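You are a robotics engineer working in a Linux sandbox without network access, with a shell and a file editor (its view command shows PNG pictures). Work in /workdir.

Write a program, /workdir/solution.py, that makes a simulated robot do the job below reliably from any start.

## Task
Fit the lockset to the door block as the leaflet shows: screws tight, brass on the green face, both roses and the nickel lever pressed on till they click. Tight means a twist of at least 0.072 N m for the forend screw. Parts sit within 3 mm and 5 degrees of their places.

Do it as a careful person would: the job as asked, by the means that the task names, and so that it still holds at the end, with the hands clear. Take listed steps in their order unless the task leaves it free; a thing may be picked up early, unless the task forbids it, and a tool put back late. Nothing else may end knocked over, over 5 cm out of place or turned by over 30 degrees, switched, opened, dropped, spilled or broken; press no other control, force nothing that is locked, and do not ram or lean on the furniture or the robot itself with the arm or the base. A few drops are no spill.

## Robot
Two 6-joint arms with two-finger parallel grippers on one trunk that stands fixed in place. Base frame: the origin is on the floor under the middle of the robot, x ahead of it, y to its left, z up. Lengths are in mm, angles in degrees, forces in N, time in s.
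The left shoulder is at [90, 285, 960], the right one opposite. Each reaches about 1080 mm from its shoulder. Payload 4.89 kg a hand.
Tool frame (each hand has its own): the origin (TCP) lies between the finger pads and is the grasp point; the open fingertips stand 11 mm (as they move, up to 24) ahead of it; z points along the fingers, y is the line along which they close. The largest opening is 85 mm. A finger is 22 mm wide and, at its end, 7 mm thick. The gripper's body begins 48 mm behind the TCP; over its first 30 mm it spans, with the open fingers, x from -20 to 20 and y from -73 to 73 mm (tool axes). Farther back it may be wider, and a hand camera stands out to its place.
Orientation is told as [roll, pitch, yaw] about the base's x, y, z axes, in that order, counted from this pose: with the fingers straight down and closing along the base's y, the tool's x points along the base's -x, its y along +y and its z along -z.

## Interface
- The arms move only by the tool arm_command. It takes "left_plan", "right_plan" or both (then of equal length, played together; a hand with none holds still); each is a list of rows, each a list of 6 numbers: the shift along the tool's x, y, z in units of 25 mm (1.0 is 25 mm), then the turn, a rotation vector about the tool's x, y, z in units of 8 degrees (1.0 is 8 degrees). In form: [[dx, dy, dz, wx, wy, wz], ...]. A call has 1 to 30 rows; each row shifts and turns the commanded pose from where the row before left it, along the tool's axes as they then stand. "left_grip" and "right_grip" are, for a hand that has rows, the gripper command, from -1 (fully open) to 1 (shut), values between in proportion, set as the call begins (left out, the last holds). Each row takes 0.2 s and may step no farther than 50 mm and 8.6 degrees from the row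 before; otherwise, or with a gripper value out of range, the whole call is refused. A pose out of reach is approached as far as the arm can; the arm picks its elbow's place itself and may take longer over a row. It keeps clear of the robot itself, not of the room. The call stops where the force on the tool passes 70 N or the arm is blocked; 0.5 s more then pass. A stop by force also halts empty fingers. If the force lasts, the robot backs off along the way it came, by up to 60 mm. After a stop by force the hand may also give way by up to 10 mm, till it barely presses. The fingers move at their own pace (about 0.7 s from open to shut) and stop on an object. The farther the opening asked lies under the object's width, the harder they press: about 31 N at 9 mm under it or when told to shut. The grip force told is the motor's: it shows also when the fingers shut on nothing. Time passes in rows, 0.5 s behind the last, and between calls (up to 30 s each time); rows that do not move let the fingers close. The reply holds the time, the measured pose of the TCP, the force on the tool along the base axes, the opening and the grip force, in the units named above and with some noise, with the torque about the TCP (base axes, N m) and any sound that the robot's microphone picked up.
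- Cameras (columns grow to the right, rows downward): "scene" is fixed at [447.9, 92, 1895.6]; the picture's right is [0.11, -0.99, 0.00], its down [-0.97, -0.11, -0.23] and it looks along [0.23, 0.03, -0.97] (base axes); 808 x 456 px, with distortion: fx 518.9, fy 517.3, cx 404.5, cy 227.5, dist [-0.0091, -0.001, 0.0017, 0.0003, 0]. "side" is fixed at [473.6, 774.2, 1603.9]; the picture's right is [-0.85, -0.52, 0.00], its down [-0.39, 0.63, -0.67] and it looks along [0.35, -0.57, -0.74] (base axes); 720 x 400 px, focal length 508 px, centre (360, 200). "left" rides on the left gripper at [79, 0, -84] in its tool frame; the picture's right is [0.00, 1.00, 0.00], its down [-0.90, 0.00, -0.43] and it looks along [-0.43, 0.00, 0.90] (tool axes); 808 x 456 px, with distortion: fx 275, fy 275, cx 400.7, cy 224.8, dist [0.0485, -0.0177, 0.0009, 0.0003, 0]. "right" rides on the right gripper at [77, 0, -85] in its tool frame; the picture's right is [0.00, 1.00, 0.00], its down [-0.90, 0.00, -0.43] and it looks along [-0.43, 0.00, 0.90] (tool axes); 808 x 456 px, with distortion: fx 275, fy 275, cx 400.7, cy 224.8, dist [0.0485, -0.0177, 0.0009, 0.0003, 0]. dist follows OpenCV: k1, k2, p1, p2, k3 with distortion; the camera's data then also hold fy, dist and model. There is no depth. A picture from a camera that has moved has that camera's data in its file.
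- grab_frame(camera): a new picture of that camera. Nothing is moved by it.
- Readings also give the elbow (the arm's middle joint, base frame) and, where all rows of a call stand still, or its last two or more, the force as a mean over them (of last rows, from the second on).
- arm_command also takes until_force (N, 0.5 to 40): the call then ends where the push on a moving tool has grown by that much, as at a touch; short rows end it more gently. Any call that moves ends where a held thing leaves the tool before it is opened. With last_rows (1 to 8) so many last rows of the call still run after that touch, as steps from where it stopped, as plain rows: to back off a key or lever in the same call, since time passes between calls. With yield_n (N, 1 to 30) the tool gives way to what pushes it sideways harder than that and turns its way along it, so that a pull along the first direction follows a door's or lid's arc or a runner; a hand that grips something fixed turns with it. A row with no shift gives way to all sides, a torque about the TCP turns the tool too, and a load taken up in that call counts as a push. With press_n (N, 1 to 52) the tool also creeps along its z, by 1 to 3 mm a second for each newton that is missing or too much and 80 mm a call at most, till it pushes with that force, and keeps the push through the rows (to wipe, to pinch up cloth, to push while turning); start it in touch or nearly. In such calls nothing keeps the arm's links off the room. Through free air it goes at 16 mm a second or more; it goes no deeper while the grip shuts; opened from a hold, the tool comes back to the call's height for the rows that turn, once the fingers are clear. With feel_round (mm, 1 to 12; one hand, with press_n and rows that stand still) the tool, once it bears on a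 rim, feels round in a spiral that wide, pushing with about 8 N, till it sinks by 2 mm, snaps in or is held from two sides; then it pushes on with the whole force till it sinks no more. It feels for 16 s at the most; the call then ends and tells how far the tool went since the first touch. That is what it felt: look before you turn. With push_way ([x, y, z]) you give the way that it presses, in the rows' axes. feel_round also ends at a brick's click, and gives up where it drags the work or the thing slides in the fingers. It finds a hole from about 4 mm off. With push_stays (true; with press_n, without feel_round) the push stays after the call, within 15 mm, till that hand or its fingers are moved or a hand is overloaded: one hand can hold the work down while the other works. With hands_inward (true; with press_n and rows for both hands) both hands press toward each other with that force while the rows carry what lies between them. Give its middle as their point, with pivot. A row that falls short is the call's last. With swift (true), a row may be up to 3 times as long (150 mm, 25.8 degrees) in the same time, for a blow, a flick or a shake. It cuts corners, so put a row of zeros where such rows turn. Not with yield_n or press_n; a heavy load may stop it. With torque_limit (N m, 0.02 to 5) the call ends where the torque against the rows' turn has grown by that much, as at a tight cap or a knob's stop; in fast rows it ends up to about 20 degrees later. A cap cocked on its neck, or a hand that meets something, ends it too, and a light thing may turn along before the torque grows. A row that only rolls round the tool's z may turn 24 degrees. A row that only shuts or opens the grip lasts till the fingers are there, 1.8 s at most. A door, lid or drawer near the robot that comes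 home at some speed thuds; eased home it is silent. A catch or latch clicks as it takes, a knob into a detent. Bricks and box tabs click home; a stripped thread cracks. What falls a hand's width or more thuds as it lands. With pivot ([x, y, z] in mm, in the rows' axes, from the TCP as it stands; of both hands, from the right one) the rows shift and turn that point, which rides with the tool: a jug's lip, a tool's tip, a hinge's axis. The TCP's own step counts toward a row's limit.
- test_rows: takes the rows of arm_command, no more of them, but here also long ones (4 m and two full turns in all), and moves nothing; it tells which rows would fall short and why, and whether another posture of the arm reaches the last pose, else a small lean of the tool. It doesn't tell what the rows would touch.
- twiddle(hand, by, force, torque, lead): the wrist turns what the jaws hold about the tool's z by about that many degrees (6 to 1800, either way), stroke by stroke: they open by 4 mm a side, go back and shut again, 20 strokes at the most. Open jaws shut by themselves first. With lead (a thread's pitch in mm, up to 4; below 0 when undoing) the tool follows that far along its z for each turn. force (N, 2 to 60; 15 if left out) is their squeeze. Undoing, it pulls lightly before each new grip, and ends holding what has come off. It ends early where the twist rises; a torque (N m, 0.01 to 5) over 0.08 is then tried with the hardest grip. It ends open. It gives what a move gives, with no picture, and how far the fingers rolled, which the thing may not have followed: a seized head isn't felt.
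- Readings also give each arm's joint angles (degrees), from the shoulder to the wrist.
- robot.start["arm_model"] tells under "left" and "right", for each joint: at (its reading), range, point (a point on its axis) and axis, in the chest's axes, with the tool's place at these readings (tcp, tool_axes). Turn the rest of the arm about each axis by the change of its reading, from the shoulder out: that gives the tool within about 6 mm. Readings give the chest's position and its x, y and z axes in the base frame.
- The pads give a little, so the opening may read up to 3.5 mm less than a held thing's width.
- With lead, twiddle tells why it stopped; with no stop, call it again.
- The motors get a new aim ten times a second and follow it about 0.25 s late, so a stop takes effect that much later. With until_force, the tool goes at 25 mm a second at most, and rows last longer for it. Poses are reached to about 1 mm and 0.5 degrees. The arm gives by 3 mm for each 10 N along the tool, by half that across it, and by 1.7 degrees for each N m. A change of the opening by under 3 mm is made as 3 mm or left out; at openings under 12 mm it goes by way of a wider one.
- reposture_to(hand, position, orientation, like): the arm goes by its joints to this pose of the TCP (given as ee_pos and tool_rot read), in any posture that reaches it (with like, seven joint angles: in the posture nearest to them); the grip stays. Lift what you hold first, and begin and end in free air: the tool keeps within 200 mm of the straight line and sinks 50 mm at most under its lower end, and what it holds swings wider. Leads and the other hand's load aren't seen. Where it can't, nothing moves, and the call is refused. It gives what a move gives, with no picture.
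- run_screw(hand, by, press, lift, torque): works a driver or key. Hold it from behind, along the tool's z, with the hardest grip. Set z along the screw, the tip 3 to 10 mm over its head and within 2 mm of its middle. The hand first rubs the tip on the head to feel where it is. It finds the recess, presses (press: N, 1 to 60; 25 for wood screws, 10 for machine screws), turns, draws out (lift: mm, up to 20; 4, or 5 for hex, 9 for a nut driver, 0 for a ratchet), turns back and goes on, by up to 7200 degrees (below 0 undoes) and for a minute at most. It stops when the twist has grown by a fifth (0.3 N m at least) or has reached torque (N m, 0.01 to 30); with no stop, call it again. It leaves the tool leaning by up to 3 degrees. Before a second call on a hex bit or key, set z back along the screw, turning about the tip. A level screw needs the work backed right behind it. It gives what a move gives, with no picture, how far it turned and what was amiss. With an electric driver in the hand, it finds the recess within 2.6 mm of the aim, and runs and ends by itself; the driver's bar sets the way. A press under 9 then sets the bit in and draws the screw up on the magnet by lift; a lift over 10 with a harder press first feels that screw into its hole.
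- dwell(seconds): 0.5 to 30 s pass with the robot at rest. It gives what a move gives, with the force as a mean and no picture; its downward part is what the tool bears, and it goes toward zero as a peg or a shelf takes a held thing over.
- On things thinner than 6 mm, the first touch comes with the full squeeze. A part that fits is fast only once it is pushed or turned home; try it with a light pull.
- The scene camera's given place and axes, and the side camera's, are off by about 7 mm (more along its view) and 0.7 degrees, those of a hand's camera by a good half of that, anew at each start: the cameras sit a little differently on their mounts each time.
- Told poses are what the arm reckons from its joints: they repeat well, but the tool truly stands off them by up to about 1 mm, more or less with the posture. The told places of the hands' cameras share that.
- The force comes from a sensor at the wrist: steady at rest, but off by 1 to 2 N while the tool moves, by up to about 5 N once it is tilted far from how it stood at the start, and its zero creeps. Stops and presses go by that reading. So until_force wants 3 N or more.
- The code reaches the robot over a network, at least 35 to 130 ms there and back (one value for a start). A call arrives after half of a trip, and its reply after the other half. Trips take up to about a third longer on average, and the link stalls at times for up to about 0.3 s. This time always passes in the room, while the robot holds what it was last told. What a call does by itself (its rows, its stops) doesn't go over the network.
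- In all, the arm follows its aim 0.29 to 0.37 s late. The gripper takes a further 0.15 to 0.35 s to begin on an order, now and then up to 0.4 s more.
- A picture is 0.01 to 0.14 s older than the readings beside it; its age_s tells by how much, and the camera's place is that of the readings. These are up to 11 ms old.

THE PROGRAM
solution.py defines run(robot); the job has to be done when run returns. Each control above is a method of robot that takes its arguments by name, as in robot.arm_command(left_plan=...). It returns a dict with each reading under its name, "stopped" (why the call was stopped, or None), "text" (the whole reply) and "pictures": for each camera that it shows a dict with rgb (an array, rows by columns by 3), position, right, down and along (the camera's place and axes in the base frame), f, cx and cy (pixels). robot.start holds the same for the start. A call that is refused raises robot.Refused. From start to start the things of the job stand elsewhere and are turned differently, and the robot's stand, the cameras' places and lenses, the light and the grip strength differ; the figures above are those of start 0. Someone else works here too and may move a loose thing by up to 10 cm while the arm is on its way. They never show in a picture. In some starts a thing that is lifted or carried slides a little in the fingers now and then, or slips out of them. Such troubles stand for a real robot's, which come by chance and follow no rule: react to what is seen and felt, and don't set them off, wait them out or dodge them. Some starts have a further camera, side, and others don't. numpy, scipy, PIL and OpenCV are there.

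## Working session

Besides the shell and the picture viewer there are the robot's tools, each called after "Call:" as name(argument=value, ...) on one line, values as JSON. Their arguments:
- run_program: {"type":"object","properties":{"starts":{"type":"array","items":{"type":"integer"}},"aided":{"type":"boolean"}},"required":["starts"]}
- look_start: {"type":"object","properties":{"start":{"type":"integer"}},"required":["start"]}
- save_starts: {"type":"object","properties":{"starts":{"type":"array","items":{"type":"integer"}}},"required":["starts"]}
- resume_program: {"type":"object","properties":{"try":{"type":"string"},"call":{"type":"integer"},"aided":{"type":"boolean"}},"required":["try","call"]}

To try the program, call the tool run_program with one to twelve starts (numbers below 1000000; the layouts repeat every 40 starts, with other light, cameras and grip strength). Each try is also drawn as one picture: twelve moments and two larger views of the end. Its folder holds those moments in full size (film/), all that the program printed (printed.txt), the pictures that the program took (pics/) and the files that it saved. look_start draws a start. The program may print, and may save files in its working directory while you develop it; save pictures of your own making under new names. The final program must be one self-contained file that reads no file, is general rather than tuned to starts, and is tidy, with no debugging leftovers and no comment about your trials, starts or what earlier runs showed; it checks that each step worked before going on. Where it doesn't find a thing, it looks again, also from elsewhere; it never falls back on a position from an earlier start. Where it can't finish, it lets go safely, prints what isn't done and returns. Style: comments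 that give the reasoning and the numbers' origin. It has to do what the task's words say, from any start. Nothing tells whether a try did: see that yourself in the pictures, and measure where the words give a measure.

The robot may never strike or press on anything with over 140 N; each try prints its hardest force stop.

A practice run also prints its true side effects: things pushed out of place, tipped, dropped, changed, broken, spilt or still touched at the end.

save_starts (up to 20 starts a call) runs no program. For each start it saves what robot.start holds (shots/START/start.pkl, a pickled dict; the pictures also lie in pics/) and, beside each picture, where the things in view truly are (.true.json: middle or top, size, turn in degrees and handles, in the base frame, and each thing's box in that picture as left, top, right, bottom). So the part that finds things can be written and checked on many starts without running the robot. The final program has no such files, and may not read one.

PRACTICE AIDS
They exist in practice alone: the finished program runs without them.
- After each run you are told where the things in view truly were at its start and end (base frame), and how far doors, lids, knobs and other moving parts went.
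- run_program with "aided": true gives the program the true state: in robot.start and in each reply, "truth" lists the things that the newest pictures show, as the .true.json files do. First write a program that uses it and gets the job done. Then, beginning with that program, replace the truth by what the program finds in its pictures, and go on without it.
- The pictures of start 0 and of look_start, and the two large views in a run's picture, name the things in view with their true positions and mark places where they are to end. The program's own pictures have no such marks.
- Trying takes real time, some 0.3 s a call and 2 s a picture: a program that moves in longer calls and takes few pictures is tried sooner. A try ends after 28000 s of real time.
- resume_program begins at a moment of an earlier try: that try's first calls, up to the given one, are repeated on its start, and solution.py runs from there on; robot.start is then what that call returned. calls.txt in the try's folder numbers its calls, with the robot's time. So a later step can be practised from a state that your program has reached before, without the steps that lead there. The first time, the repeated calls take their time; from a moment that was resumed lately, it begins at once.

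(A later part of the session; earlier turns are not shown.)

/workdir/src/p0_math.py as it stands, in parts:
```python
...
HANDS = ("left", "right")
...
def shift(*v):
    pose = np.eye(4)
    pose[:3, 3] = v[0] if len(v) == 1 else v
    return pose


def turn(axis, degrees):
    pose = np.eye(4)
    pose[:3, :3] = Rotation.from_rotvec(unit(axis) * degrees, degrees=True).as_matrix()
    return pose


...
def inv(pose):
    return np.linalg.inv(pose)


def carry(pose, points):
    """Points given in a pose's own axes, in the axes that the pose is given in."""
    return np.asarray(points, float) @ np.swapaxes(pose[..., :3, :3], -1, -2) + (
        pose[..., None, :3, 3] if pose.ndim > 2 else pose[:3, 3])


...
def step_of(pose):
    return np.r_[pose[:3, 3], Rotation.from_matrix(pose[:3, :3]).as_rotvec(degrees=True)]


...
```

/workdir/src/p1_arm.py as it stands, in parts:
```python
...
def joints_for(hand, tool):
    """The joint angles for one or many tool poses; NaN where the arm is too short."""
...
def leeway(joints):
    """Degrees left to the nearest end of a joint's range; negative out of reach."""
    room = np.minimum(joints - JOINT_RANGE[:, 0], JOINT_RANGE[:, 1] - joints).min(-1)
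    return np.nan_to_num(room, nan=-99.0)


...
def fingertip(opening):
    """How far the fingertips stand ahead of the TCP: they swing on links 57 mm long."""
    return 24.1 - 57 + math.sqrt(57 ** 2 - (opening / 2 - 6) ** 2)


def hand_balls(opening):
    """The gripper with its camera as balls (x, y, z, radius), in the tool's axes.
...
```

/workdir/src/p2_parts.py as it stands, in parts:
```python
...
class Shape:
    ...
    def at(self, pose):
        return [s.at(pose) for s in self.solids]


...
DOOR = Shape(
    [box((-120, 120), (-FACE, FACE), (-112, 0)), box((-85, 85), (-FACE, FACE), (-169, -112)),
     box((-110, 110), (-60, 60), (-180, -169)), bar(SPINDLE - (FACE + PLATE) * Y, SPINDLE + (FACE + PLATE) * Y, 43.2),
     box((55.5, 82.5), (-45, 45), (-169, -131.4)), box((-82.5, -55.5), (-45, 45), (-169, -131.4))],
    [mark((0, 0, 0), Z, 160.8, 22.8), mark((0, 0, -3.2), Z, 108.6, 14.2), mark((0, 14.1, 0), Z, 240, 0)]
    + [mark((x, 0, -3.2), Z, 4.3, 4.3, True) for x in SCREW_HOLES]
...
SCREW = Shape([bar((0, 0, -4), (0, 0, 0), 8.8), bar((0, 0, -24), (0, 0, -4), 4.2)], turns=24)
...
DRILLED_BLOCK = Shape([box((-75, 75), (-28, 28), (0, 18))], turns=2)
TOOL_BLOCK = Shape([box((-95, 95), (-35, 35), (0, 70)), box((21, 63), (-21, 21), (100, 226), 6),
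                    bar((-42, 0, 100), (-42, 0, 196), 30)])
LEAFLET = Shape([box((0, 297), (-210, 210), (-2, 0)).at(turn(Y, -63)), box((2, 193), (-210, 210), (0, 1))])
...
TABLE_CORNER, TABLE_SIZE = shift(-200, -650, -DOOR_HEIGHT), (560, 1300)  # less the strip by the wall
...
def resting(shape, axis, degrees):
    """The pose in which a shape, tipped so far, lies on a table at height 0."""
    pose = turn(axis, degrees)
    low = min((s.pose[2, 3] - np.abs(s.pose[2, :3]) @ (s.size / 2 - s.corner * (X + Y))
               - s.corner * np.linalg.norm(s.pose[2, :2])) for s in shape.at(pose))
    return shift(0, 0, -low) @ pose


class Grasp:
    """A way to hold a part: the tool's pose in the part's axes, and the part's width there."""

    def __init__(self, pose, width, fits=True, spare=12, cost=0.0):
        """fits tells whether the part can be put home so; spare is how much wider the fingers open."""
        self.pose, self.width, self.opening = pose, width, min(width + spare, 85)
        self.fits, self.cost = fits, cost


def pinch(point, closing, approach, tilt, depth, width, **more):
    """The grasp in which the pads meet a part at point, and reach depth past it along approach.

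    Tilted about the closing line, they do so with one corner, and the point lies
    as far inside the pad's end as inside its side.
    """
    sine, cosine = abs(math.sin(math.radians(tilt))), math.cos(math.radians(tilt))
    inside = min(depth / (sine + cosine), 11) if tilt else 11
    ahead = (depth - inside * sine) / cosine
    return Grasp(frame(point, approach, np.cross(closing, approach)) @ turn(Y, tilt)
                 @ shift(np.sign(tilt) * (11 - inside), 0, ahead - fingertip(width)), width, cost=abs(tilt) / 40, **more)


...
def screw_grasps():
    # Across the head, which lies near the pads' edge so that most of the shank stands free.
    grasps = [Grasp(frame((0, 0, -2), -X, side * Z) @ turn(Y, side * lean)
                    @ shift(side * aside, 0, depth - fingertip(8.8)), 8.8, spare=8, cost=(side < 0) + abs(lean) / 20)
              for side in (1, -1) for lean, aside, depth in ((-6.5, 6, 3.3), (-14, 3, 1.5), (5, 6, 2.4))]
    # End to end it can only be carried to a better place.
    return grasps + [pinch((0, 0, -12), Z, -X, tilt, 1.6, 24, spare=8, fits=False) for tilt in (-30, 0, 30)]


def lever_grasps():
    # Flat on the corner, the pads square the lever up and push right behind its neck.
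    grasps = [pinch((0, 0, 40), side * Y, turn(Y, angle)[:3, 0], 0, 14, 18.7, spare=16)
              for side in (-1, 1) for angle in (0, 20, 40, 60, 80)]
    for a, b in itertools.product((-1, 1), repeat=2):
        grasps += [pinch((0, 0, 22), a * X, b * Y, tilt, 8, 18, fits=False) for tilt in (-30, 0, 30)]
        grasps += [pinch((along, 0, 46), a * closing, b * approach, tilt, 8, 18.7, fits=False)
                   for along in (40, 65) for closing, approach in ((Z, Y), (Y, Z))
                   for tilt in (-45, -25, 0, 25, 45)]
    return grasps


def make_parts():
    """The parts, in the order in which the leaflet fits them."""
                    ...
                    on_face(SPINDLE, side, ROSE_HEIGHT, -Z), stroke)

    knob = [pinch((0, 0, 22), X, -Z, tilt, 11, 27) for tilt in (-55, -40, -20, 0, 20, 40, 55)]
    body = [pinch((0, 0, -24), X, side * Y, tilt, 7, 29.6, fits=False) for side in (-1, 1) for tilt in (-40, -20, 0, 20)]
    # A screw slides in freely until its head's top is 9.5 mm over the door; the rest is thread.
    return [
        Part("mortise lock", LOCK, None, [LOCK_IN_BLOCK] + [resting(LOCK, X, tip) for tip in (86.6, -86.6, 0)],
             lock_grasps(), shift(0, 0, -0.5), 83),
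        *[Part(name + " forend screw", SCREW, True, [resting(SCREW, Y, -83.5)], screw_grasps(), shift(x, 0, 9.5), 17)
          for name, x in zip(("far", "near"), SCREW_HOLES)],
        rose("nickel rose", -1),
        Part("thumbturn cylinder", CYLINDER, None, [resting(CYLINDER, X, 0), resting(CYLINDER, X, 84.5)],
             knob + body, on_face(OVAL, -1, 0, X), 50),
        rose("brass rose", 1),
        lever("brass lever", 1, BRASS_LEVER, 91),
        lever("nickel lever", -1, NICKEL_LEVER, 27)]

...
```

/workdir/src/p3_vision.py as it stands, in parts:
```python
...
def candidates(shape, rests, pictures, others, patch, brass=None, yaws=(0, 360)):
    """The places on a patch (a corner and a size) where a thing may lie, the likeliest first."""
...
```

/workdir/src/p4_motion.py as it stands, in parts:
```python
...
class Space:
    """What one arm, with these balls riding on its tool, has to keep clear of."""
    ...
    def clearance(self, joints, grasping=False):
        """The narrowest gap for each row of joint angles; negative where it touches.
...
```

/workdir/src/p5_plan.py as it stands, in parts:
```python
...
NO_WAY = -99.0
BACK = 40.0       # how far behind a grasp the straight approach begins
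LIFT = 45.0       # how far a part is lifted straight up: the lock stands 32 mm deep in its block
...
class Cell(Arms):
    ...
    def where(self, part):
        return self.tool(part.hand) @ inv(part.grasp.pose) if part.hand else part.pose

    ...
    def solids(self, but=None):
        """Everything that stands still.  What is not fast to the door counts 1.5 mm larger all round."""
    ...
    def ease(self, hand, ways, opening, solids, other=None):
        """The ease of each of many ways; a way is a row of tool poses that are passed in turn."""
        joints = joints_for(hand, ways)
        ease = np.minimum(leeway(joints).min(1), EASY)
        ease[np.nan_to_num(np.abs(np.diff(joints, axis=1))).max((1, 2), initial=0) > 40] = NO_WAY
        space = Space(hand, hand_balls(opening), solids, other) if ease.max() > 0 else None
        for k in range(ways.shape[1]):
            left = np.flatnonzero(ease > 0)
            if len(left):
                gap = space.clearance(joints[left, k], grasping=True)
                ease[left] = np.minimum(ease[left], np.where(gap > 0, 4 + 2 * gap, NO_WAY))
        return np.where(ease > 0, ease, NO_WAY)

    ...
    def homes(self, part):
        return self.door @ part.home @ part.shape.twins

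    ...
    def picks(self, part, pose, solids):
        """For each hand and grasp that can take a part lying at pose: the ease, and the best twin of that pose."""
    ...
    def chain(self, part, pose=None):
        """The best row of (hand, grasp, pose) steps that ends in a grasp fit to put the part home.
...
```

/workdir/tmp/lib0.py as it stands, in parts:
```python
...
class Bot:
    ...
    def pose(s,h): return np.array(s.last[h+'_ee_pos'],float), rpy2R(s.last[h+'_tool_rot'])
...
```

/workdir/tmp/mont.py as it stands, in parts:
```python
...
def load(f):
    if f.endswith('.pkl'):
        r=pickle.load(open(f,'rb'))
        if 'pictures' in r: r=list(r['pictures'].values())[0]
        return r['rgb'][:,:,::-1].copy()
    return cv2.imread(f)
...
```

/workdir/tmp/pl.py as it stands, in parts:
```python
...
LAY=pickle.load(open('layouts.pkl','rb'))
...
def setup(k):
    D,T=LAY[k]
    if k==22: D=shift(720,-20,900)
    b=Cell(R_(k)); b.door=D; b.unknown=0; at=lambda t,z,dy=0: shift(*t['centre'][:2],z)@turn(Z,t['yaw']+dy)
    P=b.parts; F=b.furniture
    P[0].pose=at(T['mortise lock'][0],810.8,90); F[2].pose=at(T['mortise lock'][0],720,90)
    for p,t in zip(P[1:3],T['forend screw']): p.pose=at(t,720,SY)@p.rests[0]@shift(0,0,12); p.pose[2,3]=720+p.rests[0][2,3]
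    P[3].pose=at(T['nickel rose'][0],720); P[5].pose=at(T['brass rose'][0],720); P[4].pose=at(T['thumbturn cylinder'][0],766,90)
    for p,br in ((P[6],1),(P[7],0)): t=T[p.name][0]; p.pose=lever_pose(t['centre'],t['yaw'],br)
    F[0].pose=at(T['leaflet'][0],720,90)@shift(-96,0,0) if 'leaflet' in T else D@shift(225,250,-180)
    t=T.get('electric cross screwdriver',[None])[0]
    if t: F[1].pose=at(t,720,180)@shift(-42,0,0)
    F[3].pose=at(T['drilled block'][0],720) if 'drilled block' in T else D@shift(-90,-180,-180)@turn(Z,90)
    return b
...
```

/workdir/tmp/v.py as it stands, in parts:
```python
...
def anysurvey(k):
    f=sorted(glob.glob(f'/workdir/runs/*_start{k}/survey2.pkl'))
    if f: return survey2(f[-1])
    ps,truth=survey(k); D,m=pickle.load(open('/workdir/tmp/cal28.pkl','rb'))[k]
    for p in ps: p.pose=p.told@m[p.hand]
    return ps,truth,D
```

```bash
cd /workdir; cat tmp/v.py; cat tmp/t7.py; cat be.sh tmp/last.sh; ls runs; python - <<'E'
import pickle
L=pickle.load(open('tmp/layouts.pkl','rb'))
d,t=L[0]
print(d)
for x in t: print(x)
E
```

```text
import glob,pickle,time,sys,json
for f in ('p0_math','p1_arm','p2_parts','p3_vision'):
    exec(compile(open(f'/workdir/src/{f}.py').read(),f'/workdir/src/{f}.py','exec'))
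import os
if os.path.exists("/workdir/tmp/a.png"): os.remove("/workdir/tmp/a.png")
np.set_printoptions(precision=2,suppress=True,linewidth=200)
def tool_of(r,h):
    pose = shift(r[h + "_ee_pos"]); pose[:3, :3] = Rotation.from_euler("xyz", r[h + "_tool_rot"], degrees=True).as_matrix() @ TOOL_DOWN; return pose
S0=pickle.load(open('/workdir/shots/0/start.pkl','rb'))
MOUNT0={h:inv(tool_of(S0,h))@frame(S0['pictures'][h]['position'],S0['pictures'][h]['along'],S0['pictures'][h]['right']) for h in HANDS}
CAL0={h:pose_of(np.r_[c[3:],c[:3]]) for h,c in pickle.load(open('/workdir/tmp/cal0.pkl','rb')).items()}
def old(n,opening=85):
    a,b=n.split('/'); r=pickle.load(open(f'/workdir/runs/{a}_start0/{b}.pkl','rb'))
    h,shot=list(r['pictures'].items())[0]
    p=Picture(h,shot,[]); p.tool=p.told@inv(MOUNT0[h]); p.robot_solids=[s.at(p.tool) for s in hand_solids(opening)]; p.pose=p.told@CAL0[h]; p.truth=r.get('truth'); return p
def survey(k):
    out,truth=pickle.load(open(glob.glob(f'/workdir/runs/02[78]_start{k}/survey.pkl')[0],'rb'))
    ps=[]
    for h,shot,T,oj in out:
        sol=arm_solids(h,joints_for(h,T),T,85)+arm_solids(OTHER[h],oj,forward(OTHER[h],oj)[1][0],85)
        ps.append(Picture(h,shot,sol))
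    return ps,truth
def bgr(p): return np.uint8(np.clip(cv2.cvtColor(p.lab,cv2.COLOR_Lab2BGR)*255,0,255))
def draw(p,things,others=(),scale=3,size=None,margin=15,tag=''):
    """things: [(thing,pose,colour)]"""
    eye=p.pose[:3,3]; allp=[]
    for t,pose,c in things:
        pts=p.lines(t,pose,list(others))[0]; k=slice(None)
        allp.append((p.project(pts[k])[0],c))
    a=np.concatenate([x for x,c in allp])
    if len(a)==0: a=np.array([[0,0],p.size])
    lo=np.maximum(a.min(0)-margin,0).astype(int); hi=np.minimum(a.max(0)+margin,p.size).astype(int)
    if size: scale=min(size[0]/(hi-lo)[0],size[1]/(hi-lo)[1])
    im=cv2.warpAffine(bgr(p),np.float32([[scale,0,-lo[0]*scale],[0,scale,-lo[1]*scale]]),size or tuple(((hi-lo)*scale).astype(int)),flags=cv2.INTER_CUBIC)
    for x,c in allp:
        for u in (x-lo)*scale: cv2.circle(im,tuple(np.int32(u*8)),8,c,-1,cv2.LINE_AA,3)
    cv2.putText(im,tag,(3,14),0,0.5,(255,0,255),1)
    return im
def grid(ims,cols,out='/workdir/tmp/a.png'):
    H=max(i.shape[0] for i in ims);W=max(i.shape[1] for i in ims)
    ims=[cv2.copyMakeBorder(i,0,H-i.shape[0],0,W-i.shape[1],0) for i in ims]
    while len(ims)%cols: ims.append(ims[0]*0)
    cv2.imwrite(out,np.vstack([np.hstack(ims[i:i+cols]) for i in range(0,len(ims),cols)]))
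RED,GREEN,BLUE=(0,0,255),(0,255,0),(255,0,0)

class T_:
    def __init__(s,solids,marks=()): s.solids=solids; s.marks=list(marks)
def refine(make,par,groups,rounds=3,rng=1.5,spread=(.5,.5,.5,.2,.2,.2),others=()):
    """groups: [[pose,pictures]]"""
    par=dict(par)
    def sc(q,blur):
        t=make(**q); v=np.concatenate([Edges(t,P,ps,list(others),P,np.ones(6),5).nearness(np.zeros(6),blur)[0].max(1) for P,ps in groups]); return v.mean()
    for r in range(rounds):
        for g in groups: g[0]=fit(make(**par),g[0],g[1],spread,others).pose
        for k in par:
            c=np.linspace(-1,1,7)*rng/2**r; v=np.array([sc({**par,k:par[k]+d},0.9) for d in c]); i=v.argmax()
            w=np.clip(v-(v.max()-0.4*(v.max()-v.min()+1e-9)),0,None); par[k]=round(float(par[k]+(w*c).sum()/w.sum()),2)
        print(round(sc(par,0.9),3),par)
    return par
CEN={'brass lever':(45.5,0,-15.5),'nickel lever':(45.5,0,27.75),'thumbturn cylinder':(0,0,-9),'mortise lock':(0,0,-30.3),'forend screw':(0,0,-12),'brass rose':(0,0,5),'nickel rose':(0,0,5),'leaflet':(96,0,0)}
def survey2(f):
    out,truth,D,m=pickle.load(open(f,'rb')); ps=[]
    for h,shot,sol in out:
        p=Picture(h,shot,[Solid(*x) for x in sol]); p.pose=p.told@m[h]; ps.append(p)
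    return ps,truth,D
def anysurvey(k):
    f=sorted(glob.glob(f'/workdir/runs/*_start{k}/survey2.pkl'))
    if f: return survey2(f[-1])
    ps,truth=survey(k); D,m=pickle.load(open('/workdir/tmp/cal28.pkl','rb'))[k]
    for p in ps: p.pose=p.told@m[p.hand]
    return ps,truth,D
from v import *
parts=make_parts()
for k in [int(a) for a in sys.argv[1:]]:
    ps,truth,D=anysurvey(k); t0=time.time()
    others=DOOR.at(D); out=f'{k}:'; found=[]; all_=(D@TABLE_CORNER,TABLE_SIZE)
    jobs=[('leaflet',LEAFLET,[np.eye(4)],None),('tool block',TOOL_BLOCK,[np.eye(4)],None),('mortise lock',Shape(LOCK.solids+SLOTTED_BLOCK.at(inv(LOCK_IN_BLOCK)),LOCK.marks),[LOCK_IN_BLOCK],None),('drilled block',DRILLED_BLOCK,[np.eye(4)],None)]
    jobs+=[(parts[i].name,parts[i].shape,parts[i].rests[:2 if i>5 else 1],parts[i].brass) for i in (6,7,5,3,4,1,2)]
    for name,shape,rests,brass in jobs:
        c=candidates(shape,rests,ps,others,(D@shift(120,-150,-180),(385,790)),yaws=(-35,35)) if name=='leaflet' else candidates(shape,rests,ps,others,all_,brass)
        if not c: out+=f' {name} NONE'; continue
        f=c[0]; cen=carry(f.pose,CEN.get(name,(0,0,0)))
        nxt=[x.share for x in c if np.linalg.norm(carry(x.pose,shape.middle)-carry(f.pose,shape.middle))>30]+[0]
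        e=min([np.linalg.norm(cen[:2]-t['centre'][:2]) for t in truth.get(name,[])],default=-1)
        out+=f" {name[:2]}{name.split()[-1][:2]} {100*f.share:.0f}/{100*nxt[0]:.0f}"+(f" E{e:.0f}" if e>2.5 else '')
        others=others+shape.at(f.pose); found.append((shape,f.pose,RED))
    print(out,round(time.time()-t0),flush=True)
cd /workdir/src; cat p?_*.py $1 > ../solution.py
d=$(ls -d /workdir/runs/*/ | tail -1); echo $d; cut -c1-${1:-260} $d/printed.txt | tail -${2:-40}
003_start2
004_start0
005_start0
006_start0
007_start0
008_start0
009_start0
010_start0
011_start0
012_start0
013_start0
014_start0
015_start0
016_start0
017_start0
018_start0
019_start0
020_start0
021_start0
022_start0
023_start0
024_start0
025_start0
026_start0
027_start0
027_start1
027_start2
027_start3
027_start4
027_start5
027_start6
027_start7
027_start8
027_start9
028_start10
028_start11
028_start12
028_start13
028_start14
028_start15
028_start16
028_start18
028_start28
028_start32
028_start34
028_start35
029_start15
029_start34
030_start0
[[ 9.99999982e-01 -1.89606610e-04  0.00000000e+00  7.70620889e+02]
 [ 1.89606610e-04  9.99999982e-01  0.00000000e+00  1.30629949e+02]
 [ 0.00000000e+00  0.00000000e+00  1.00000000e+00  8.99999422e+02]
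 [ 0.00000000e+00  0.00000000e+00  0.00000000e+00  1.00000000e+00]]
mortise lock
brass lever
thumbturn cylinder
forend screw
brass rose
nickel rose
nickel lever
drilled block
electric cross screwdriver
slotted block
way bar (green end pushed in: it drives in; red: o
cross screwdriver
electric cross screwdriver shaft
tool block
```

```bash
cd /workdir/tmp; export OMP_NUM_THREADS=1 OPENBLAS_NUM_THREADS=1; (timeout 500 python pl.py 0 1 2 3 > o1 2>&1 &); timeout 500 python pl.py 4 5 6 7 > o2 2>&1; sleep 5; cat o1 o2
```

```text
0: 0l22 1r15 2l1 3r21p22 4r21 5l21p22 [blk l 29,1] 6lrl0 7lr10 P22,22 2s
1: 0l22 1r3 2l15 3r21p22 4r21 5l13p22 [blk l 33,2] 6lr11 [back l 0] 7rlr1 P22,22 2s
2: 0l22 1l4 2r10 3r21p22 4r21 5l21p22 [blk l 30,0] 6lrl0 7lr10 P22,22 1s
3: 0l22 1r5 2r13 3l10p22 4r21 5l21p22 [blk l 8,1] 6lrl1 7lr11 P22,22 2s
4: 0l22 1NONE(4) 2l14 3r21p22 4r21 5l21p22 [blk l 25,0] 6lrl1 7rlr1 P22,22 2s
5: 0l22 1r3 2l8 3l8p22 4r21 5l21p22 [blk l 7,1] 6lrl1 7lr10 P22,22 2s
6: 0l22 1NONE(0) 2l13 3r21p22 4r21 5l21p22 [blk l 23,0] 6lrl0 7rlr0 P21,22 2s
7: 0l22 1NONE(0) 2l13 3r21p22 4r21 5l21p22 [blk l 30,0] 6lrl0 7lr11 P21,22 2s
```

View /workdir/start0/pics/000_scene.png

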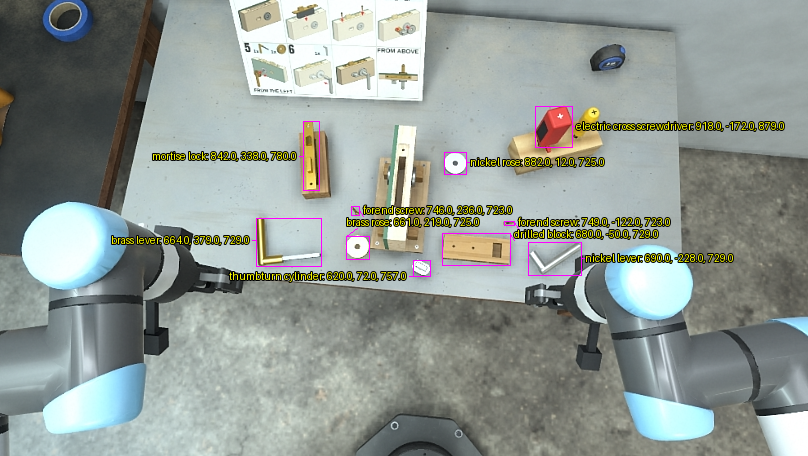

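```bash
cd /workdir/tmp; python - <<'E'
from v import *
L=pickle.load(open('layouts.pkl','rb'))
for k in range(40):
    D,T=L[k]
    print(k,np.round(step_of(D)[[0,1,5]]),[ (np.round(carry(inv(D),t['centre'])[:2]).tolist(),t['yaw'],t['size']) for t in T['forend screw']])
print(L[0][1]['forend screw'])
E
```

```text
0 [771. 131.   0.] [([-22.0, -253.0], -146.0, [9.0, 9.0, 24.0]), ([-25.0, 105.0], 109.0, [9.0, 9.0, 24.0])]
1 [ 770. -122.   -0.] [([20.0, -266.0], -135.0, [9.0, 9.0, 24.0]), ([-41.0, 104.0], -159.0, [9.0, 9.0, 24.0])]
2 [770.  81.  -0.] [([-120.0, 109.0], 75.0, [9.0, 9.0, 24.0]), ([-87.0, 102.0], 150.0, [9.0, 9.0, 24.0])]
3 [720.  30.  -0.] [([50.0, -107.0], -139.0, [9.0, 9.0, 24.0]), ([163.0, -116.0], -48.0, [9.0, 9.0, 24.0])]
4 [770.  81.   0.] [([-149.0, -62.0], -110.0, [9.0, 9.0, 24.0]), ([-91.0, 99.0], -161.0, [9.0, 9.0, 24.0])]
5 [720.  31.  -0.] [([-129.0, 89.0], 139.0, [9.0, 9.0, 24.0]), ([21.0, -131.0], -100.0, [9.0, 9.0, 24.0])]
6 [770.  31.   0.] [([-146.0, -161.0], 171.0, [9.0, 9.0, 24.0]), ([-179.0, -219.0], 162.0, [9.0, 9.0, 24.0])]
7 [770.  30.  -0.] [([152.0, 11.0], 150.0, [9.0, 9.0, 24.0]), ([-102.0, 102.0], 179.0, [9.0, 9.0, 24.0])]
8 [820.  30.  -0.] [([163.0, -116.0], -53.0, [9.0, 9.0, 24.0]), ([-49.0, -312.0], -149.0, [9.0, 9.0, 24.0])]
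9 [770.  80.   0.] [([83.0, 149.0], 16.0, [9.0, 9.0, 24.0]), ([119.0, -179.0], -78.0, [9.0, 9.0, 24.0])]
10 [721.  31.   0.] [([103.0, -193.0], -85.0, [9.0, 9.0, 24.0]), ([-147.0, -345.0], 173.0, [9.0, 9.0, 24.0])]
11 [719.  81.   0.] [([-126.0, -127.0], -86.0, [9.0, 9.0, 24.0]), ([-146.0, 104.0], 18.0, [9.0, 9.0, 24.0])]
12 [720.  31.   0.] [([76.0, -242.0], -109.0, [9.0, 9.0, 24.0]), ([79.0, -403.0], 106.0, [9.0, 9.0, 24.0])]
13 [770. -20.   0.] [([-75.0, 77.0], 144.0, [9.0, 9.0, 24.0]), ([-164.0, 71.0], 110.0, [9.0, 9.0, 24.0])]
14 [770. -21.   0.] [([4.0, 75.0], 18.0, [9.0, 9.0, 24.0]), ([-22.0, -107.0], -147.0, [9.0, 9.0, 24.0])]
15 [770. 380.  -0.] [([-145.0, -195.0], -81.0, [9.0, 9.0, 24.0]), ([40.0, -127.0], 180.0, [9.0, 9.0, 24.0])]
16 [771. -19.   0.] [([-117.0, 124.0], 152.0, [9.0, 9.0, 24.0]), ([-159.0, -24.0], -159.0, [9.0, 9.0, 24.0])]
17 [770.  80.   0.] [([156.0, -29.0], 174.0, [9.0, 9.0, 24.0]), ([-127.0, -354.0], -43.0, [9.0, 9.0, 24.0])]
18 [812. 220. -45.] [([-124.0, 126.0], 103.0, [9.0, 9.0, 24.0]), ([137.0, -54.0], 41.0, [9.0, 9.0, 24.0])]
19 [770.  80.   0.] [([-45.0, -139.0], 165.0, [9.0, 9.0, 24.0]), ([34.0, -393.0], -85.0, [9.0, 9.0, 24.0])]
20 [770.  80.   0.] [([31.0, 103.0], 99.0, [9.0, 9.0, 24.0]), ([-149.0, -349.0], 160.0, [9.0, 9.0, 24.0])]
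21 [770. -20.   0.] [([-4.0, -476.0], -71.0, [9.0, 9.0, 24.0]), ([-76.0, 116.0], 94.0, [9.0, 9.0, 24.0])]
22 [518. 173. -89.] [([186.0, 406.0], -93.0, [9.0, 9.0, 24.0]), ([254.0, 224.0], 178.0, [9.0, 9.0, 24.0])]
23 [820. -20.   0.] [([175.0, -25.0], -39.0, [9.0, 9.0, 24.0]), ([-121.0, 100.0], -162.0, [9.0, 9.0, 24.0])]
24 [720. 130.   0.] [([28.0, -321.0], -176.0, [9.0, 9.0, 24.0]), ([75.0, -203.0], -97.0, [9.0, 9.0, 24.0])]
25 [770.  80.   0.] [([31.0, -302.0], -115.0, [9.0, 9.0, 24.0]), ([141.0, -97.0], -36.0, [9.0, 9.0, 24.0])]
26 [770. -70.   0.] [([-169.0, -197.0], -132.0, [9.0, 9.0, 24.0]), ([-173.0, -16.0], -173.0, [9.0, 9.0, 24.0])]
27 [720.  30.   0.] [([-23.0, 85.0], -18.0, [9.0, 9.0, 24.0]), ([15.0, -203.0], 121.0, [9.0, 9.0, 24.0])]
28 [720. 230.   0.] [([116.0, 144.0], -95.0, [9.0, 9.0, 24.0]), ([170.0, 27.0], 9.0, [9.0, 9.0, 24.0])]
29 [820.  80.   0.] [([163.0, -38.0], 148.0, [9.0, 9.0, 24.0]), ([-104.0, 125.0], 84.0, [9.0, 9.0, 24.0])]
30 [770. 130.   0.] [([87.0, -122.0], -114.0, [9.0, 9.0, 24.0]), ([-21.0, 140.0], 161.0, [9.0, 9.0, 24.0])]
31 [720. 130.   0.] [([184.0, -135.0], -49.0, [9.0, 9.0, 24.0]), ([-115.0, -441.0], -138.0, [9.0, 9.0, 24.0])]
32 [720. 331.   0.] [([-162.0, 27.0], -120.0, [9.0, 9.0, 24.0]), ([29.0, -299.0], -145.0, [9.0, 9.0, 24.0])]
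33 [770.  30.   0.] [([90.0, -80.0], 180.0, [9.0, 9.0, 24.0]), ([-29.0, -114.0], -80.0, [9.0, 9.0, 24.0])]
34 [813.  77. -45.] [([94.0, -95.0], -99.0, [9.0, 9.0, 24.0]), ([56.0, -112.0], -43.0, [9.0, 9.0, 24.0])]
35 [812. 149. -45.] [([6.0, -170.0], 21.0, [9.0, 9.0, 24.0]), ([138.0, -66.0], 148.0, [9.0, 9.0, 24.0])]
36 [770. -20.   0.] [([20.0, -156.0], -40.0, [9.0, 9.0, 24.0]), ([-144.0, 110.0], -137.0, [9.0, 9.0, 24.0])]
37 [720. 130.   0.] [([-82.0, -312.0], -13.0, [9.0, 9.0, 24.0]), ([-18.0, -110.0], -159.0, [9.0, 9.0, 24.0])]
38 [770. 130.   0.] [([-151.0, 14.0], -60.0, [9.0, 9.0, 24.0]), ([-153.0, 112.0], 164.0, [9.0, 9.0, 24.0])]
39 [720. -20.   0.] [([199.0, -37.0], -11.0, [9.0, 9.0, 24.0]), ([3.0, -227.0], 131.0, [9.0, 9.0, 24.0])]
[{'name': 'forend screw', 'centre': [749.0, -122.0, 723.0], 'size': [9.0, 9.0, 24.0], 'yaw': -146.0, 'tilt': 83, 'foot_top_z': [716.0, 730.0]}, {'name': 'forend screw', 'centre': [746.0, 236.0, 723.0], 'size': [9.0, 9.0, 24.0], 'yaw': 109.0, 'tilt': 83, 'foot_top_z': [716.0, 730.0], 'box': [376, 267, 388, 273]}]
```

```bash
cd /workdir/tmp; cat > pl2.py <<'E'
from pl import *
for k in [int(a) for a in sys.argv[1:]]:
    b=setup(k); out=f'{k:2d}:'; P=b.parts; P[0].pose=b.homes(P[0])[0]; P[0].fitted=True
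    for p in P[1:3]:
        c=carry(p.pose,(0,0,-12)); out+=f' {np.round(carry(inv(b.door),c)[:2])} '; p0=p.pose
        for yaw in range(0,360,20):
            p.pose=shift(c)@turn(Z,yaw)@shift(-c)@p0
            w,ch=b.chain(p)
            out+= str(min(9,max(0,int(w/2)))) if ch else ('c' if b.picks(p,p.pose,b.solids(p)) else '-')
        p.pose=p0
    print(out,flush=True)
E
export OMP_NUM_THREADS=1 OPENBLAS_NUM_THREADS=1; (timeout 550 python pl2.py $(seq 0 19) > o1 2>&1 &); timeout 550 python pl2.py $(seq 20 39) > o2 2>&1; sleep 8; cat o1 o2
```

```text
 0: [ -22. -253.] 777777777777777777 [-25. 105.] 044566655556555420
 1: [  20. -266.] 111111111111111011 [-41. 104.] 776666667664005667
 2: [-120.  109.] 1cccc6cc5666666666 [-87. 102.] 556777777775241115
 3: [  50. -107.] 22cc22344444444442 [ 163. -116.] 666666666544444464
 4: [-149.  -62.] c12c566666666cc2cc [-91.  99.] 777777776342222535
 5: [-129.   89.] 1cc444444444cc3ccc [  21. -131.] 446666666666666666
 6: [-146. -161.] --ccc4444444444ccc [-179. -219.] 666666666666666666
 7: [152.  11.] ------------------ [-102.  102.] 666555566644422244
 8: [ 163. -116.] -------c-c-------c [ -49. -312.] 2cc-664444ccccc222
 9: [ 83. 149.] 14444444444cc344cc [ 119. -179.] 777777776665555555
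10: [ 103. -193.] 444444444322112334 [-147. -345.] 666666666666666666
11: [-126. -127.] 4666663cc66c---ccc [-146.  104.] 777733577777777777
12: [  76. -242.] 444444444444444444 [  79. -403.] 666666666666666666
13: [-75.  77.] ccc-444444cccc---- [-164.   71.] 111422666555666123
14: [ 4. 75.] ------cc--444444-- [ -22. -107.] 541144566655556666
15: [-145. -195.] 7777777777ccc-ccc4 [  40. -127.] 679944699999999995
16: [-117.  124.] 334444444444444233 [-159.  -24.] -ccccc51-c354ccccc
17: [156. -29.] c-------cc-------- [-127. -354.] 777777777766677777
18: [-124.  126.] 777777777777744777 [137. -54.] -------cc---ccccc7
19: [ -45. -139.] 6555cccc-----ccc66 [  34. -393.] 777777777777666777
20: [ 31. 103.] cccc3444444444cccc [-149. -349.] 666777777777777777
21: [  -4. -476.] 333333333332233333 [-76. 116.] 446666666666666644
22: [207.  12.] --c0---2------c--- [ 26. -58.] ------------------
23: [175. -25.] ----------c------- [-121.  100.] 666555666444111445
24: [  28. -321.] cccc34cccc77777777 [  75. -203.] 777776677777777777
25: [  31. -302.] 666666666666665556 [141. -97.] 2c67771-cc11111ccc
26: [-169. -197.] 666666666444444466 [-173.  -16.] cc2ccc77777772cc2c
27: [-23.  85.] 2ccccccccccc344444 [  15. -203.] 446666666666666666
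28: [116. 144.] 22cccc17666773cccc [170.  27.] cc02--66c--666--4c
29: [163. -38.] ---------c-------- [-104.  125.] 444466777777773777
30: [  87. -122.] 335777777777532223 [-21. 140.] 666666666556666666
31: [ 184. -135.] -5--ccc-c-cccc-c-- [-115. -441.] 777777667777777777
32: [-162.   27.] cc7754357c--cccccc [  29. -299.] 888888888888888778
33: [ 90. -80.] c-----ccc--43ccc4c [ -29. -114.] 446666666666666644
34: [ 94. -95.] c1c-6666-114cc4ccc [  56. -112.] 640666566665522565
35: [   6. -170.] 777777777777777557 [138. -66.] ---c-------57-----
36: [  20. -156.] 444333332332232233 [-144.  110.] 666566666666446666
37: [ -82. -312.] 777777777777777777 [ -18. -110.] 774347777666667777
38: [-151.   14.] c---ccccccc-cccccc [-153.  112.] 777777677776677777
39: [199. -37.] c13133-c0c00000c0- [   3. -227.] 666666666666566666
```

```bash
cd /workdir/tmp; cat > t12.py <<'E'
from pl import *
for k in [0,7,8,34]:
    b=setup(k); ps,truth,D=anysurvey(k); others=DOOR.at(D); F=b.furniture
    c=candidates(LEAFLET,[np.eye(4)],ps,others,(D@shift(120,-150,-180),(385,790)),yaws=(-35,35))
    print(k,'leaflet',step_of(inv(D)@c[0].pose),step_of(inv(D)@F[0].pose), 'leaflet' in LAY[k][1])
    others+=LEAFLET.at(c[0].pose)
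    c=candidates(TOOL_BLOCK,[np.eye(4)],ps,others,(D@TABLE_CORNER,TABLE_SIZE))
    print(k,'tools',step_of(inv(D)@c[0].pose),step_of(inv(D)@F[1].pose))
    c=candidates(DRILLED_BLOCK,[np.eye(4)],ps,others,(D@TABLE_CORNER,TABLE_SIZE))
    print(k,'drilled',step_of(inv(D)@c[0].pose),step_of(inv(D)@F[3].pose),'drilled block' in LAY[k][1])
print([k for k in LAY if 'leaflet' not in LAY[k][1]],[k for k in LAY if 'drilled block' not in LAY[k][1]])
print(LAY[7][1].keys())
E
python t12.py
```

```text
0 leaflet [ 251.81  189.62 -179.94   -0.2     0.32    3.76] [ 225.  250. -180.    0.    0.    0.] False
0 tools [ 163.   -337.21 -180.12    0.29   -0.51  111.49] [ 162.37 -341.87 -180.      0.      0.    110.99]
0 drilled [ -92.04 -179.21 -180.41    0.12   -0.9    90.79] [ -90.66 -180.61 -180.     -0.     -0.    -90.01] True
7 leaflet [ 259.36  331.87 -178.71    0.54    0.39  -12.78] [ 225.  250. -180.    0.    0.    0.] False
7 tools [ 183.04 -329.11 -179.88    0.03   -0.1    85.16] [ 181.13 -328.01 -180.05    0.      0.     85.04]
7 drilled [ -89.93 -180.46 -180.13   -0.52   -0.12   89.98] [ -90.32 -180.38 -180.05    0.      0.    -89.96] True
8 leaflet [ 240.89  298.78 -179.94   -0.4     0.05    6.07] [ 225.  250. -180.    0.    0.   -0.] False
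8 tools [  41.76 -351.18 -179.45   -0.45    0.1    86.04] [  39.75 -349.82 -179.94    0.      0.     86.02]
8 drilled [ -89.93 -180.54 -180.26   -0.2    -0.03   90.02] [ -90.39 -179.98 -179.94    0.      0.    -89.98] True
34 leaflet [ 246.37  257.74 -179.51    0.13   -0.26   -2.21] [ 224.65  249.98 -179.97    0.      0.      0.08] False
34 tools [ 143.18 -282.13 -182.36   -0.42    0.05   78.57] [ 142.13 -280.25 -180.03    0.      0.     78.14]
34 drilled [ -89.13 -179.6  -180.06   -0.24   -0.01   89.91] [ -89.8  -180.34 -180.03    0.      0.    -89.86] True
[0, 1, 2, 4, 6, 7, 8, 9, 17, 18, 19, 20, 21, 22, 23, 24, 25, 26, 27, 29, 30, 31, 33, 34, 35, 36, 37, 38, 39] [17, 21, 23, 25, 26, 30, 38]
dict_keys(['mortise lock', 'brass lever', 'thumbturn cylinder', 'forend screw', 'brass rose', 'nickel rose', 'nickel lever', 'slotted block', 'drilled block', 'cross screwdriver', 'electric cross screwdriver', 'way bar (green end pushed in: it drives in; red: o', 'tool block'])
```

```bash
cd /workdir/src; python - <<'E'
s=open('p2_parts.py').read()
old=s[s.index("    # End to end it can only be carried"):s.index("def lever_grasps")]
new='''    # Where it lies hemmed in, a leaning hand can nip it, askew or end to end, and carry it to a better place.
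    down = SCREW_LYING[:3, :3].T @ -Z
    for side, tilt in itertools.product((1, -1), (-45, -28, 28, 45)):
        grasps += [pinch((0, 0, -2), side * turn(down, askew)[:3, 1], down, tilt, 3.5, 8.8 + abs(askew) / 28,
                         spare=8, fits=False, cost=abs(askew) / 8) for askew in (-25, 0, 25)]
        grasps.append(pinch((0, 0, -12), side * np.cross(down, Y), down, tilt, 2.6, 24.6, spare=8, fits=False, cost=3))
    return grasps


'''
s=s.replace(old,new)
s=s.replace('''def pinch(point, closing, approach, tilt, depth, width, **more):''','''def pinch(point, closing, approach, tilt, depth, width, cost=0.0, **more):''')
s=s.replace('''ahead - fingertip(width)), width, cost=abs(tilt) / 40, **more)''','''ahead - fingertip(width)), width,
                 cost=cost + abs(tilt) / 40, **more)''')
s=s.replace('''class Grasp:''','''SCREW_LYING = resting(SCREW, Y, -83.5)   # on the rim of its head and on its tip


class Grasp:''')
s=s.replace("[resting(SCREW, Y, -83.5)], screw_grasps()","[SCREW_LYING], screw_grasps()")
open('p2_parts.py','w').write(s)
E
cd ../tmp; sed -i 's/D@shift(225,250,-180)/D@shift(245,250,-180)/' pl.py
python - <<'E'
from v import *
p=make_parts()[1]; print(len(p.grasps),len(screw_grasps()))
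for g in p.grasps:
    T=SCREW_LYING@g.pose; w=g.opening/2; t=fingertip(g.opening)
    c=carry(T,[(x,y,t) for x in (-11,11) for y in (-w,w)]); print(round(c[:,2].min(),2),end=' ')
E
export OMP_NUM_THREADS=1 OPENBLAS_NUM_THREADS=1; (timeout 550 python pl2.py 4 6 7 8 11 13 14 15 16 17 > o1 2>&1 &); timeout 550 python pl2.py 18 19 22 23 29 31 32 33 34 35 38 39 > o2 2>&1; sleep 3; cat o1 o2
```

```text
38 38
1.33 1.31 1.28 1.33 1.31 1.28 1.14 1.12 1.14 1.28 1.15 1.12 1.15 1.39 1.15 1.12 1.15 1.39 1.14 1.12 1.14 1.28 1.14 1.12 1.14 1.28 1.15 1.12 1.15 1.39 1.15 1.12 1.15 1.39 1.14 1.12 1.14 1.28  4: [-149.  -62.] c12c566666666cc2cc [-91.  99.] 777777776342222535
 6: [-146. -161.] ccccc4444444444ccc [-179. -219.] 666666666666666666
 7: [152.  11.] ------------------ [-102.  102.] 666555566644422244
 8: [ 163. -116.] ccccccccc-cccccccc [ -49. -312.] 2ccc664444ccccc222
11: [-126. -127.] 4666663cc66ccccccc [-146.  104.] 777733577777777777
13: [-75.  77.] -ccc444444ccc----- [-164.   71.] 111422666555666123
14: [ 4. 75.] c--------c444444cc [ -22. -107.] 541144566655556666
15: [-145. -195.] 7777777777ccccccc4 [  40. -127.] 679944699999999995
16: [-117.  124.] 334444444444444233 [-159.  -24.] cccccc51cc354ccccc
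17: [156. -29.] c--c--c--c--cccc-- [-127. -354.] 777777777766677777
18: [-124.  126.] 777777777777744777 [137. -54.] ccccc-cccccccc-cc7
19: [ -45. -139.] 6555ccc------ccc66 [  34. -393.] 777777777777666777
22: [207.  12.] ccc0-cc2cccccccccc [ 26. -58.] ------------------
23: [175. -25.] -c--cccc--c-----c- [-121.  100.] 666555666444111445
29: [163. -38.] c-----c--c---ccc-- [-104.  125.] 444466777777773777
31: [ 184. -135.] c5cc-cc-cc-cc-cc-c [-115. -441.] 777777667777777777
32: [-162.   27.] cc7754357ccccccccc [  29. -299.] 888888888888888778
33: [ 90. -80.] ccc----cccc43ccc4c [ -29. -114.] 446666666666666644
34: [ 94. -95.] c1cc6666c114cc4ccc [  56. -112.] 640666566665522565
35: [   6. -170.] 777777777777777557 [138. -66.] ---c---cc--57-----
38: [-151.   14.] cccccccccccccccccc [-153.  112.] 777777677776677777
39: [199. -37.] c13133cc0c00000c0c [   3. -227.] 666666666666566666
```

```bash
cd /workdir/tmp; cat > t13.py <<'E'
from pl import *
def scan(k,i):
    b=setup(k); P=b.parts; P[0].pose=b.homes(P[0])[0]; P[0].fitted=True; p=P[i]; c=carry(p.pose,(0,0,-12)); c[2]=724.4
    sol=b.solids(p)
    print(k,c,'cols: tilt 0 10 20 30 40 50 60; rows lean azimuth')
    for az in range(0,360,20):
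        row=''
        for hand in HANDS:
          for side in (1,-1):
            for tilt in (0,10,20,30,40,50,60):
                d=turn(Z,az)[:3,0]; g=pinch(c,side*np.cross(Z,d),-Z,-side*tilt,3.5,8.8,spare=8)
                assert tilt==0 or g.pose[:3,2]@d<0
                w=np.array([g.pose@shift(0,0,-BACK),g.pose,shift(0,0,LIFT)@g.pose]); J=joints_for(hand,w); l=leeway(J).min()
                if l<0: row+='r'
                else:
                    gap=Space(hand,hand_balls(17),sol).clearance(J,True).min()
                    row+= 'x' if gap<-8 else '.' if gap<0 else 'O'
            row+=' '
          row+='| '
        print(f'{az:3d}',row)
scan(7,1); scan(14,1); scan(19,1)
E
python t13.py
```

```text
7 [922.   41.  724.4] cols: tilt 0 10 20 30 40 50 60; rows lean azimuthTraceback (most recent call last):
  File "/workdir/tmp/t13.py", line 21, in <module>
    scan(7,1); scan(14,1); scan(19,1)
    ~~~~^^^^^
  File "/workdir/tmp/t13.py", line 12, in scan
    assert tilt==0 or g.pose[:3,2]@d<0
           ^^^^^^^^^^^^^^^^^^^^^^^^^^^
AssertionError
```

```bash
cd /workdir/tmp; sed -i 's/-Z,-side\*tilt/-Z,side*tilt/' t13.py; python t13.py
```

```text
7 [922.   41.  724.4] cols: tilt 0 10 20 30 40 50 60; rows lean azimuth
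  0 rrrrrrr rrrrrrr | rrrrrrr rrrrrrr | 
 20 rrrrrrr rrrrrrr | rrrrrrr rrrrrrr | 
 40 rrrrrrr rrrrrrr | rrrrrrr rrrrrrr | 
 60 rrrrrrr rrrrrrr | rrrrrrr rrrrrrr | 
 80 rrr.Oxx rrr.xxx | rrrrrrr rrrrrrr | 
100 rrxxxxx rrxxxxx | rrrrrrr rrrrrrr | 
120 rxxxxxx rxxxxxx | rrrrrrr rrrrrrr | 
140 rxxxxxx rxxxxxx | rrrrrrr rrrrrrr | 
160 rrrrrrr rxxxxxx | rrrxxxx rrrxxxx | 
180 rxxxxxx rxxxxxx | rrxxxxx rrxxxxx | 
200 rxxxxxx rxxxxxx | rrrrrrr rrxxxxx | 
220 rrxxxxx rrxxxxx | rrxxxxx rrxxxxx | 
240 rrrrrrr rrrrrrr | rrxxxxx rrxxxxx | 
260 rrrrrrr rrrrrrr | rrrxxxx rrrxxxx | 
280 rrrrrrr rrrrrrr | rrrrrrr rrrrrrr | 
300 rrrrrrr rrrrrrr | rrrrrrr rrrrrrr | 
320 rrrrrrr rrrrrrr | rrrrrrr rrrrrrr | 
340 rrrrrrr rrrrrrr | rrrrrrr rrrrrrr | 
14 [774.   54.  724.4] cols: tilt 0 10 20 30 40 50 60; rows lean azimuth
  0 xxxrrrr xxxrrrr | xxrrrrr xxrrrrr | 
 20 xxxxrrr xxxxrrr | xxrrrrr rrrrrrr | 
 40 xxxxxrr xxxxxrr | xxrrrrr xxrrrrr | 
 60 xxxxOxx xxxxxxx | xxrrrrr xxrrrrr | 
 80 xxxxOxx xxxxxxx | xxrrrrr xxrrrrr | 
100 xxxxOOx xxxxOxx | xxxrrrr xxxrrrr | 
120 xxxxO.x xxxxOxx | xxxx..x xxxx.xx | 
140 xxxxx.. xxxxxxx | xxxxxxx xxxxxxx | 
160 rrrrrrr xxxxxxx | xxxxxxx xxxxxxx | 
180 xxxxxxx xxxxxxx | xxxxxxx xxxxxxx | 
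200 xxxxxxx xxxxxxx | rrrrrrr xxxxxxx | 
220 xxxxxxx xxxxxxx | xxxxxxx xxxxxxx | 
240 xxxxxxx xxxxxxx | xxxxxxx xxxxxxx | 
260 xxxxxxr xxxxxxr | xxxxxxx xxxxxxx | 
280 xxxxrrr xxxxrrr | xxxxxxx xxxxxxx | 
300 xxxrrrr xxxrrrr | xxxxxxx xxxxxxx | 
320 xxxrrrr xxxrrrr | xxxxrrr xxxxrrr | 
340 xxxrrrr rrrrrrr | xxrrrrr xxrrrrr | 
19 [725.  -59.  724.4] cols: tilt 0 10 20 30 40 50 60; rows lean azimuth
  0 Oxxrrrr Oxxrrrr | Oxxxrrr Oxxxrrr | 
 20 xxxxrrr xxxxrrr | xxxxrrr rrrrrrr | 
 40 xxxxxxr xxxxxxr | xxxxrrr xxxxrrr | 
 60 xxxxxxx xxxxxxx | xxxxrrr xxxxrrr | 
 80 xxxxxxx xxxxxxx | xxxxxrr xxxxxrr | 
100 xxxxxxx xxxxxxx | xxxxxxx xxxxxxx | 
120 xxxxxxx xxxxxxx | xxxxxxx xxxxxxx | 
140 xOxxxxx xOxxxxx | xOxxxxx xOxxxxx | 
160 rrrrrrr xOOxxxx | xOOxxxx xOOxxxx | 
180 OO.O.xx OO.O.xx | OOOO.xx OOOO.xx | 
200 xOOxxxx xOOxxxx | rrrrrrr xOOxxxx | 
220 xOxxxxx xOxxxxx | xOxxxxx xOxxxxx | 
240 xxxxxxx xxxxxxx | xxxxxxx xxxxxxx | 
260 xxxxrrr xxxxrrr | xxxxxxx xxxxxxx | 
280 xxxrrrr xxxrrrr | xxxxxxx xxxxxxx | 
300 xxxrrrr xxxrrrr | xxxxxxx xxxxxxx | 
320 xxrrrrr xxrrrrr | xxxxxxx xxxxxxx | 
340 xxxrrrr rrrrrrr | xxxxxrr xxxxxrr | 
```

```bash
cd /workdir/src; python - <<'E'
s=open('p2_parts.py').read()
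old=s[s.index("    # Where it lies hemmed in, a leaning"):s.index("def lever_grasps")]
new='''    # Where it lies hemmed in, a leaning hand can nip it from any side and carry it to a better place.
    down = SCREW_LYING[:3, :3].T @ -Z
    for askew, tilt in itertools.product(range(0, 360, 12), (-48, -40, -32, -20, 0, 20, 32, 40, 48)):
        closing = turn(down, askew)[:3, 1]
        grasps.append(pinch((0, 0, -11), closing, down, tilt, 2.4, 26 * abs(closing[2]) + 8.8 * abs(closing[1]),
                            spare=6, fits=False, cost=3 * abs(closing[2])))
    return grasps


'''
s=s.replace(old,new)
open('p2_parts.py','w').write(s)
s=open('p5_plan.py').read()
s=s.replace("np.where(gap > 0, 4 + 2 * gap, NO_WAY))","6 + 2 * gap)")
open('p5_plan.py','w').write(s)
E
cd ../tmp
python - <<'E'
from v import *
t=time.time();p=make_parts()[1]; print(len(p.grasps),len(screw_grasps()),time.time()-t)
z=[]
for g in p.grasps:
    T=SCREW_LYING@g.pose; w=g.opening/2; t=fingertip(8)
    c=carry(T,[(x,y,t) for x in (-11,11) for y in (-w,w)]); z.append(c[:,2].min())
print(min(z),max(z))
E
export OMP_NUM_THREADS=1 OPENBLAS_NUM_THREADS=1; (timeout 550 python pl2.py  7 8 13 14  17 18 > o1 2>&1 &); timeout 550 python pl2.py 19  23 29 31 33 35 > o2 2>&1; sleep 3; cat o1 o2
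```

```text
276 276 0.29796266555786133
0.6995254494454386 1.3107605524205574
 7: [152.  11.] -cc-ccccccccc-cc-c [-102.  102.] 777555577755522255
 8: [ 163. -116.] cccccccccccccccccc [ -49. -312.] 22cc774444ccccc222
13: [-75.  77.] cccc444444cccccccc [-164.   71.] 111522777555777224
14: [ 4. 75.] cccccccccc444444cc [ -22. -107.] 651155677755557777
17: [156. -29.] cccccccccccccccccc [-127. -354.] 777777777777777777
19: [ -45. -139.] 65550ccccccccccc66 [  34. -393.] 777777777777777777
23: [175. -25.] cccccccccccccccccc [-121.  100.] 777555777555111556
29: [163. -38.] cccccccccccccccccc [-104.  125.] 555577777777774777
31: [ 184. -135.] 06cccccccccccccccc [-115. -441.] 888888668888888888
33: [ 90. -80.] ccccccccccc442224c [ -29. -114.] 557777777777777755
35: [   6. -170.] 777777777777777557 [138. -66.] ccccccccccc68ccccc
```

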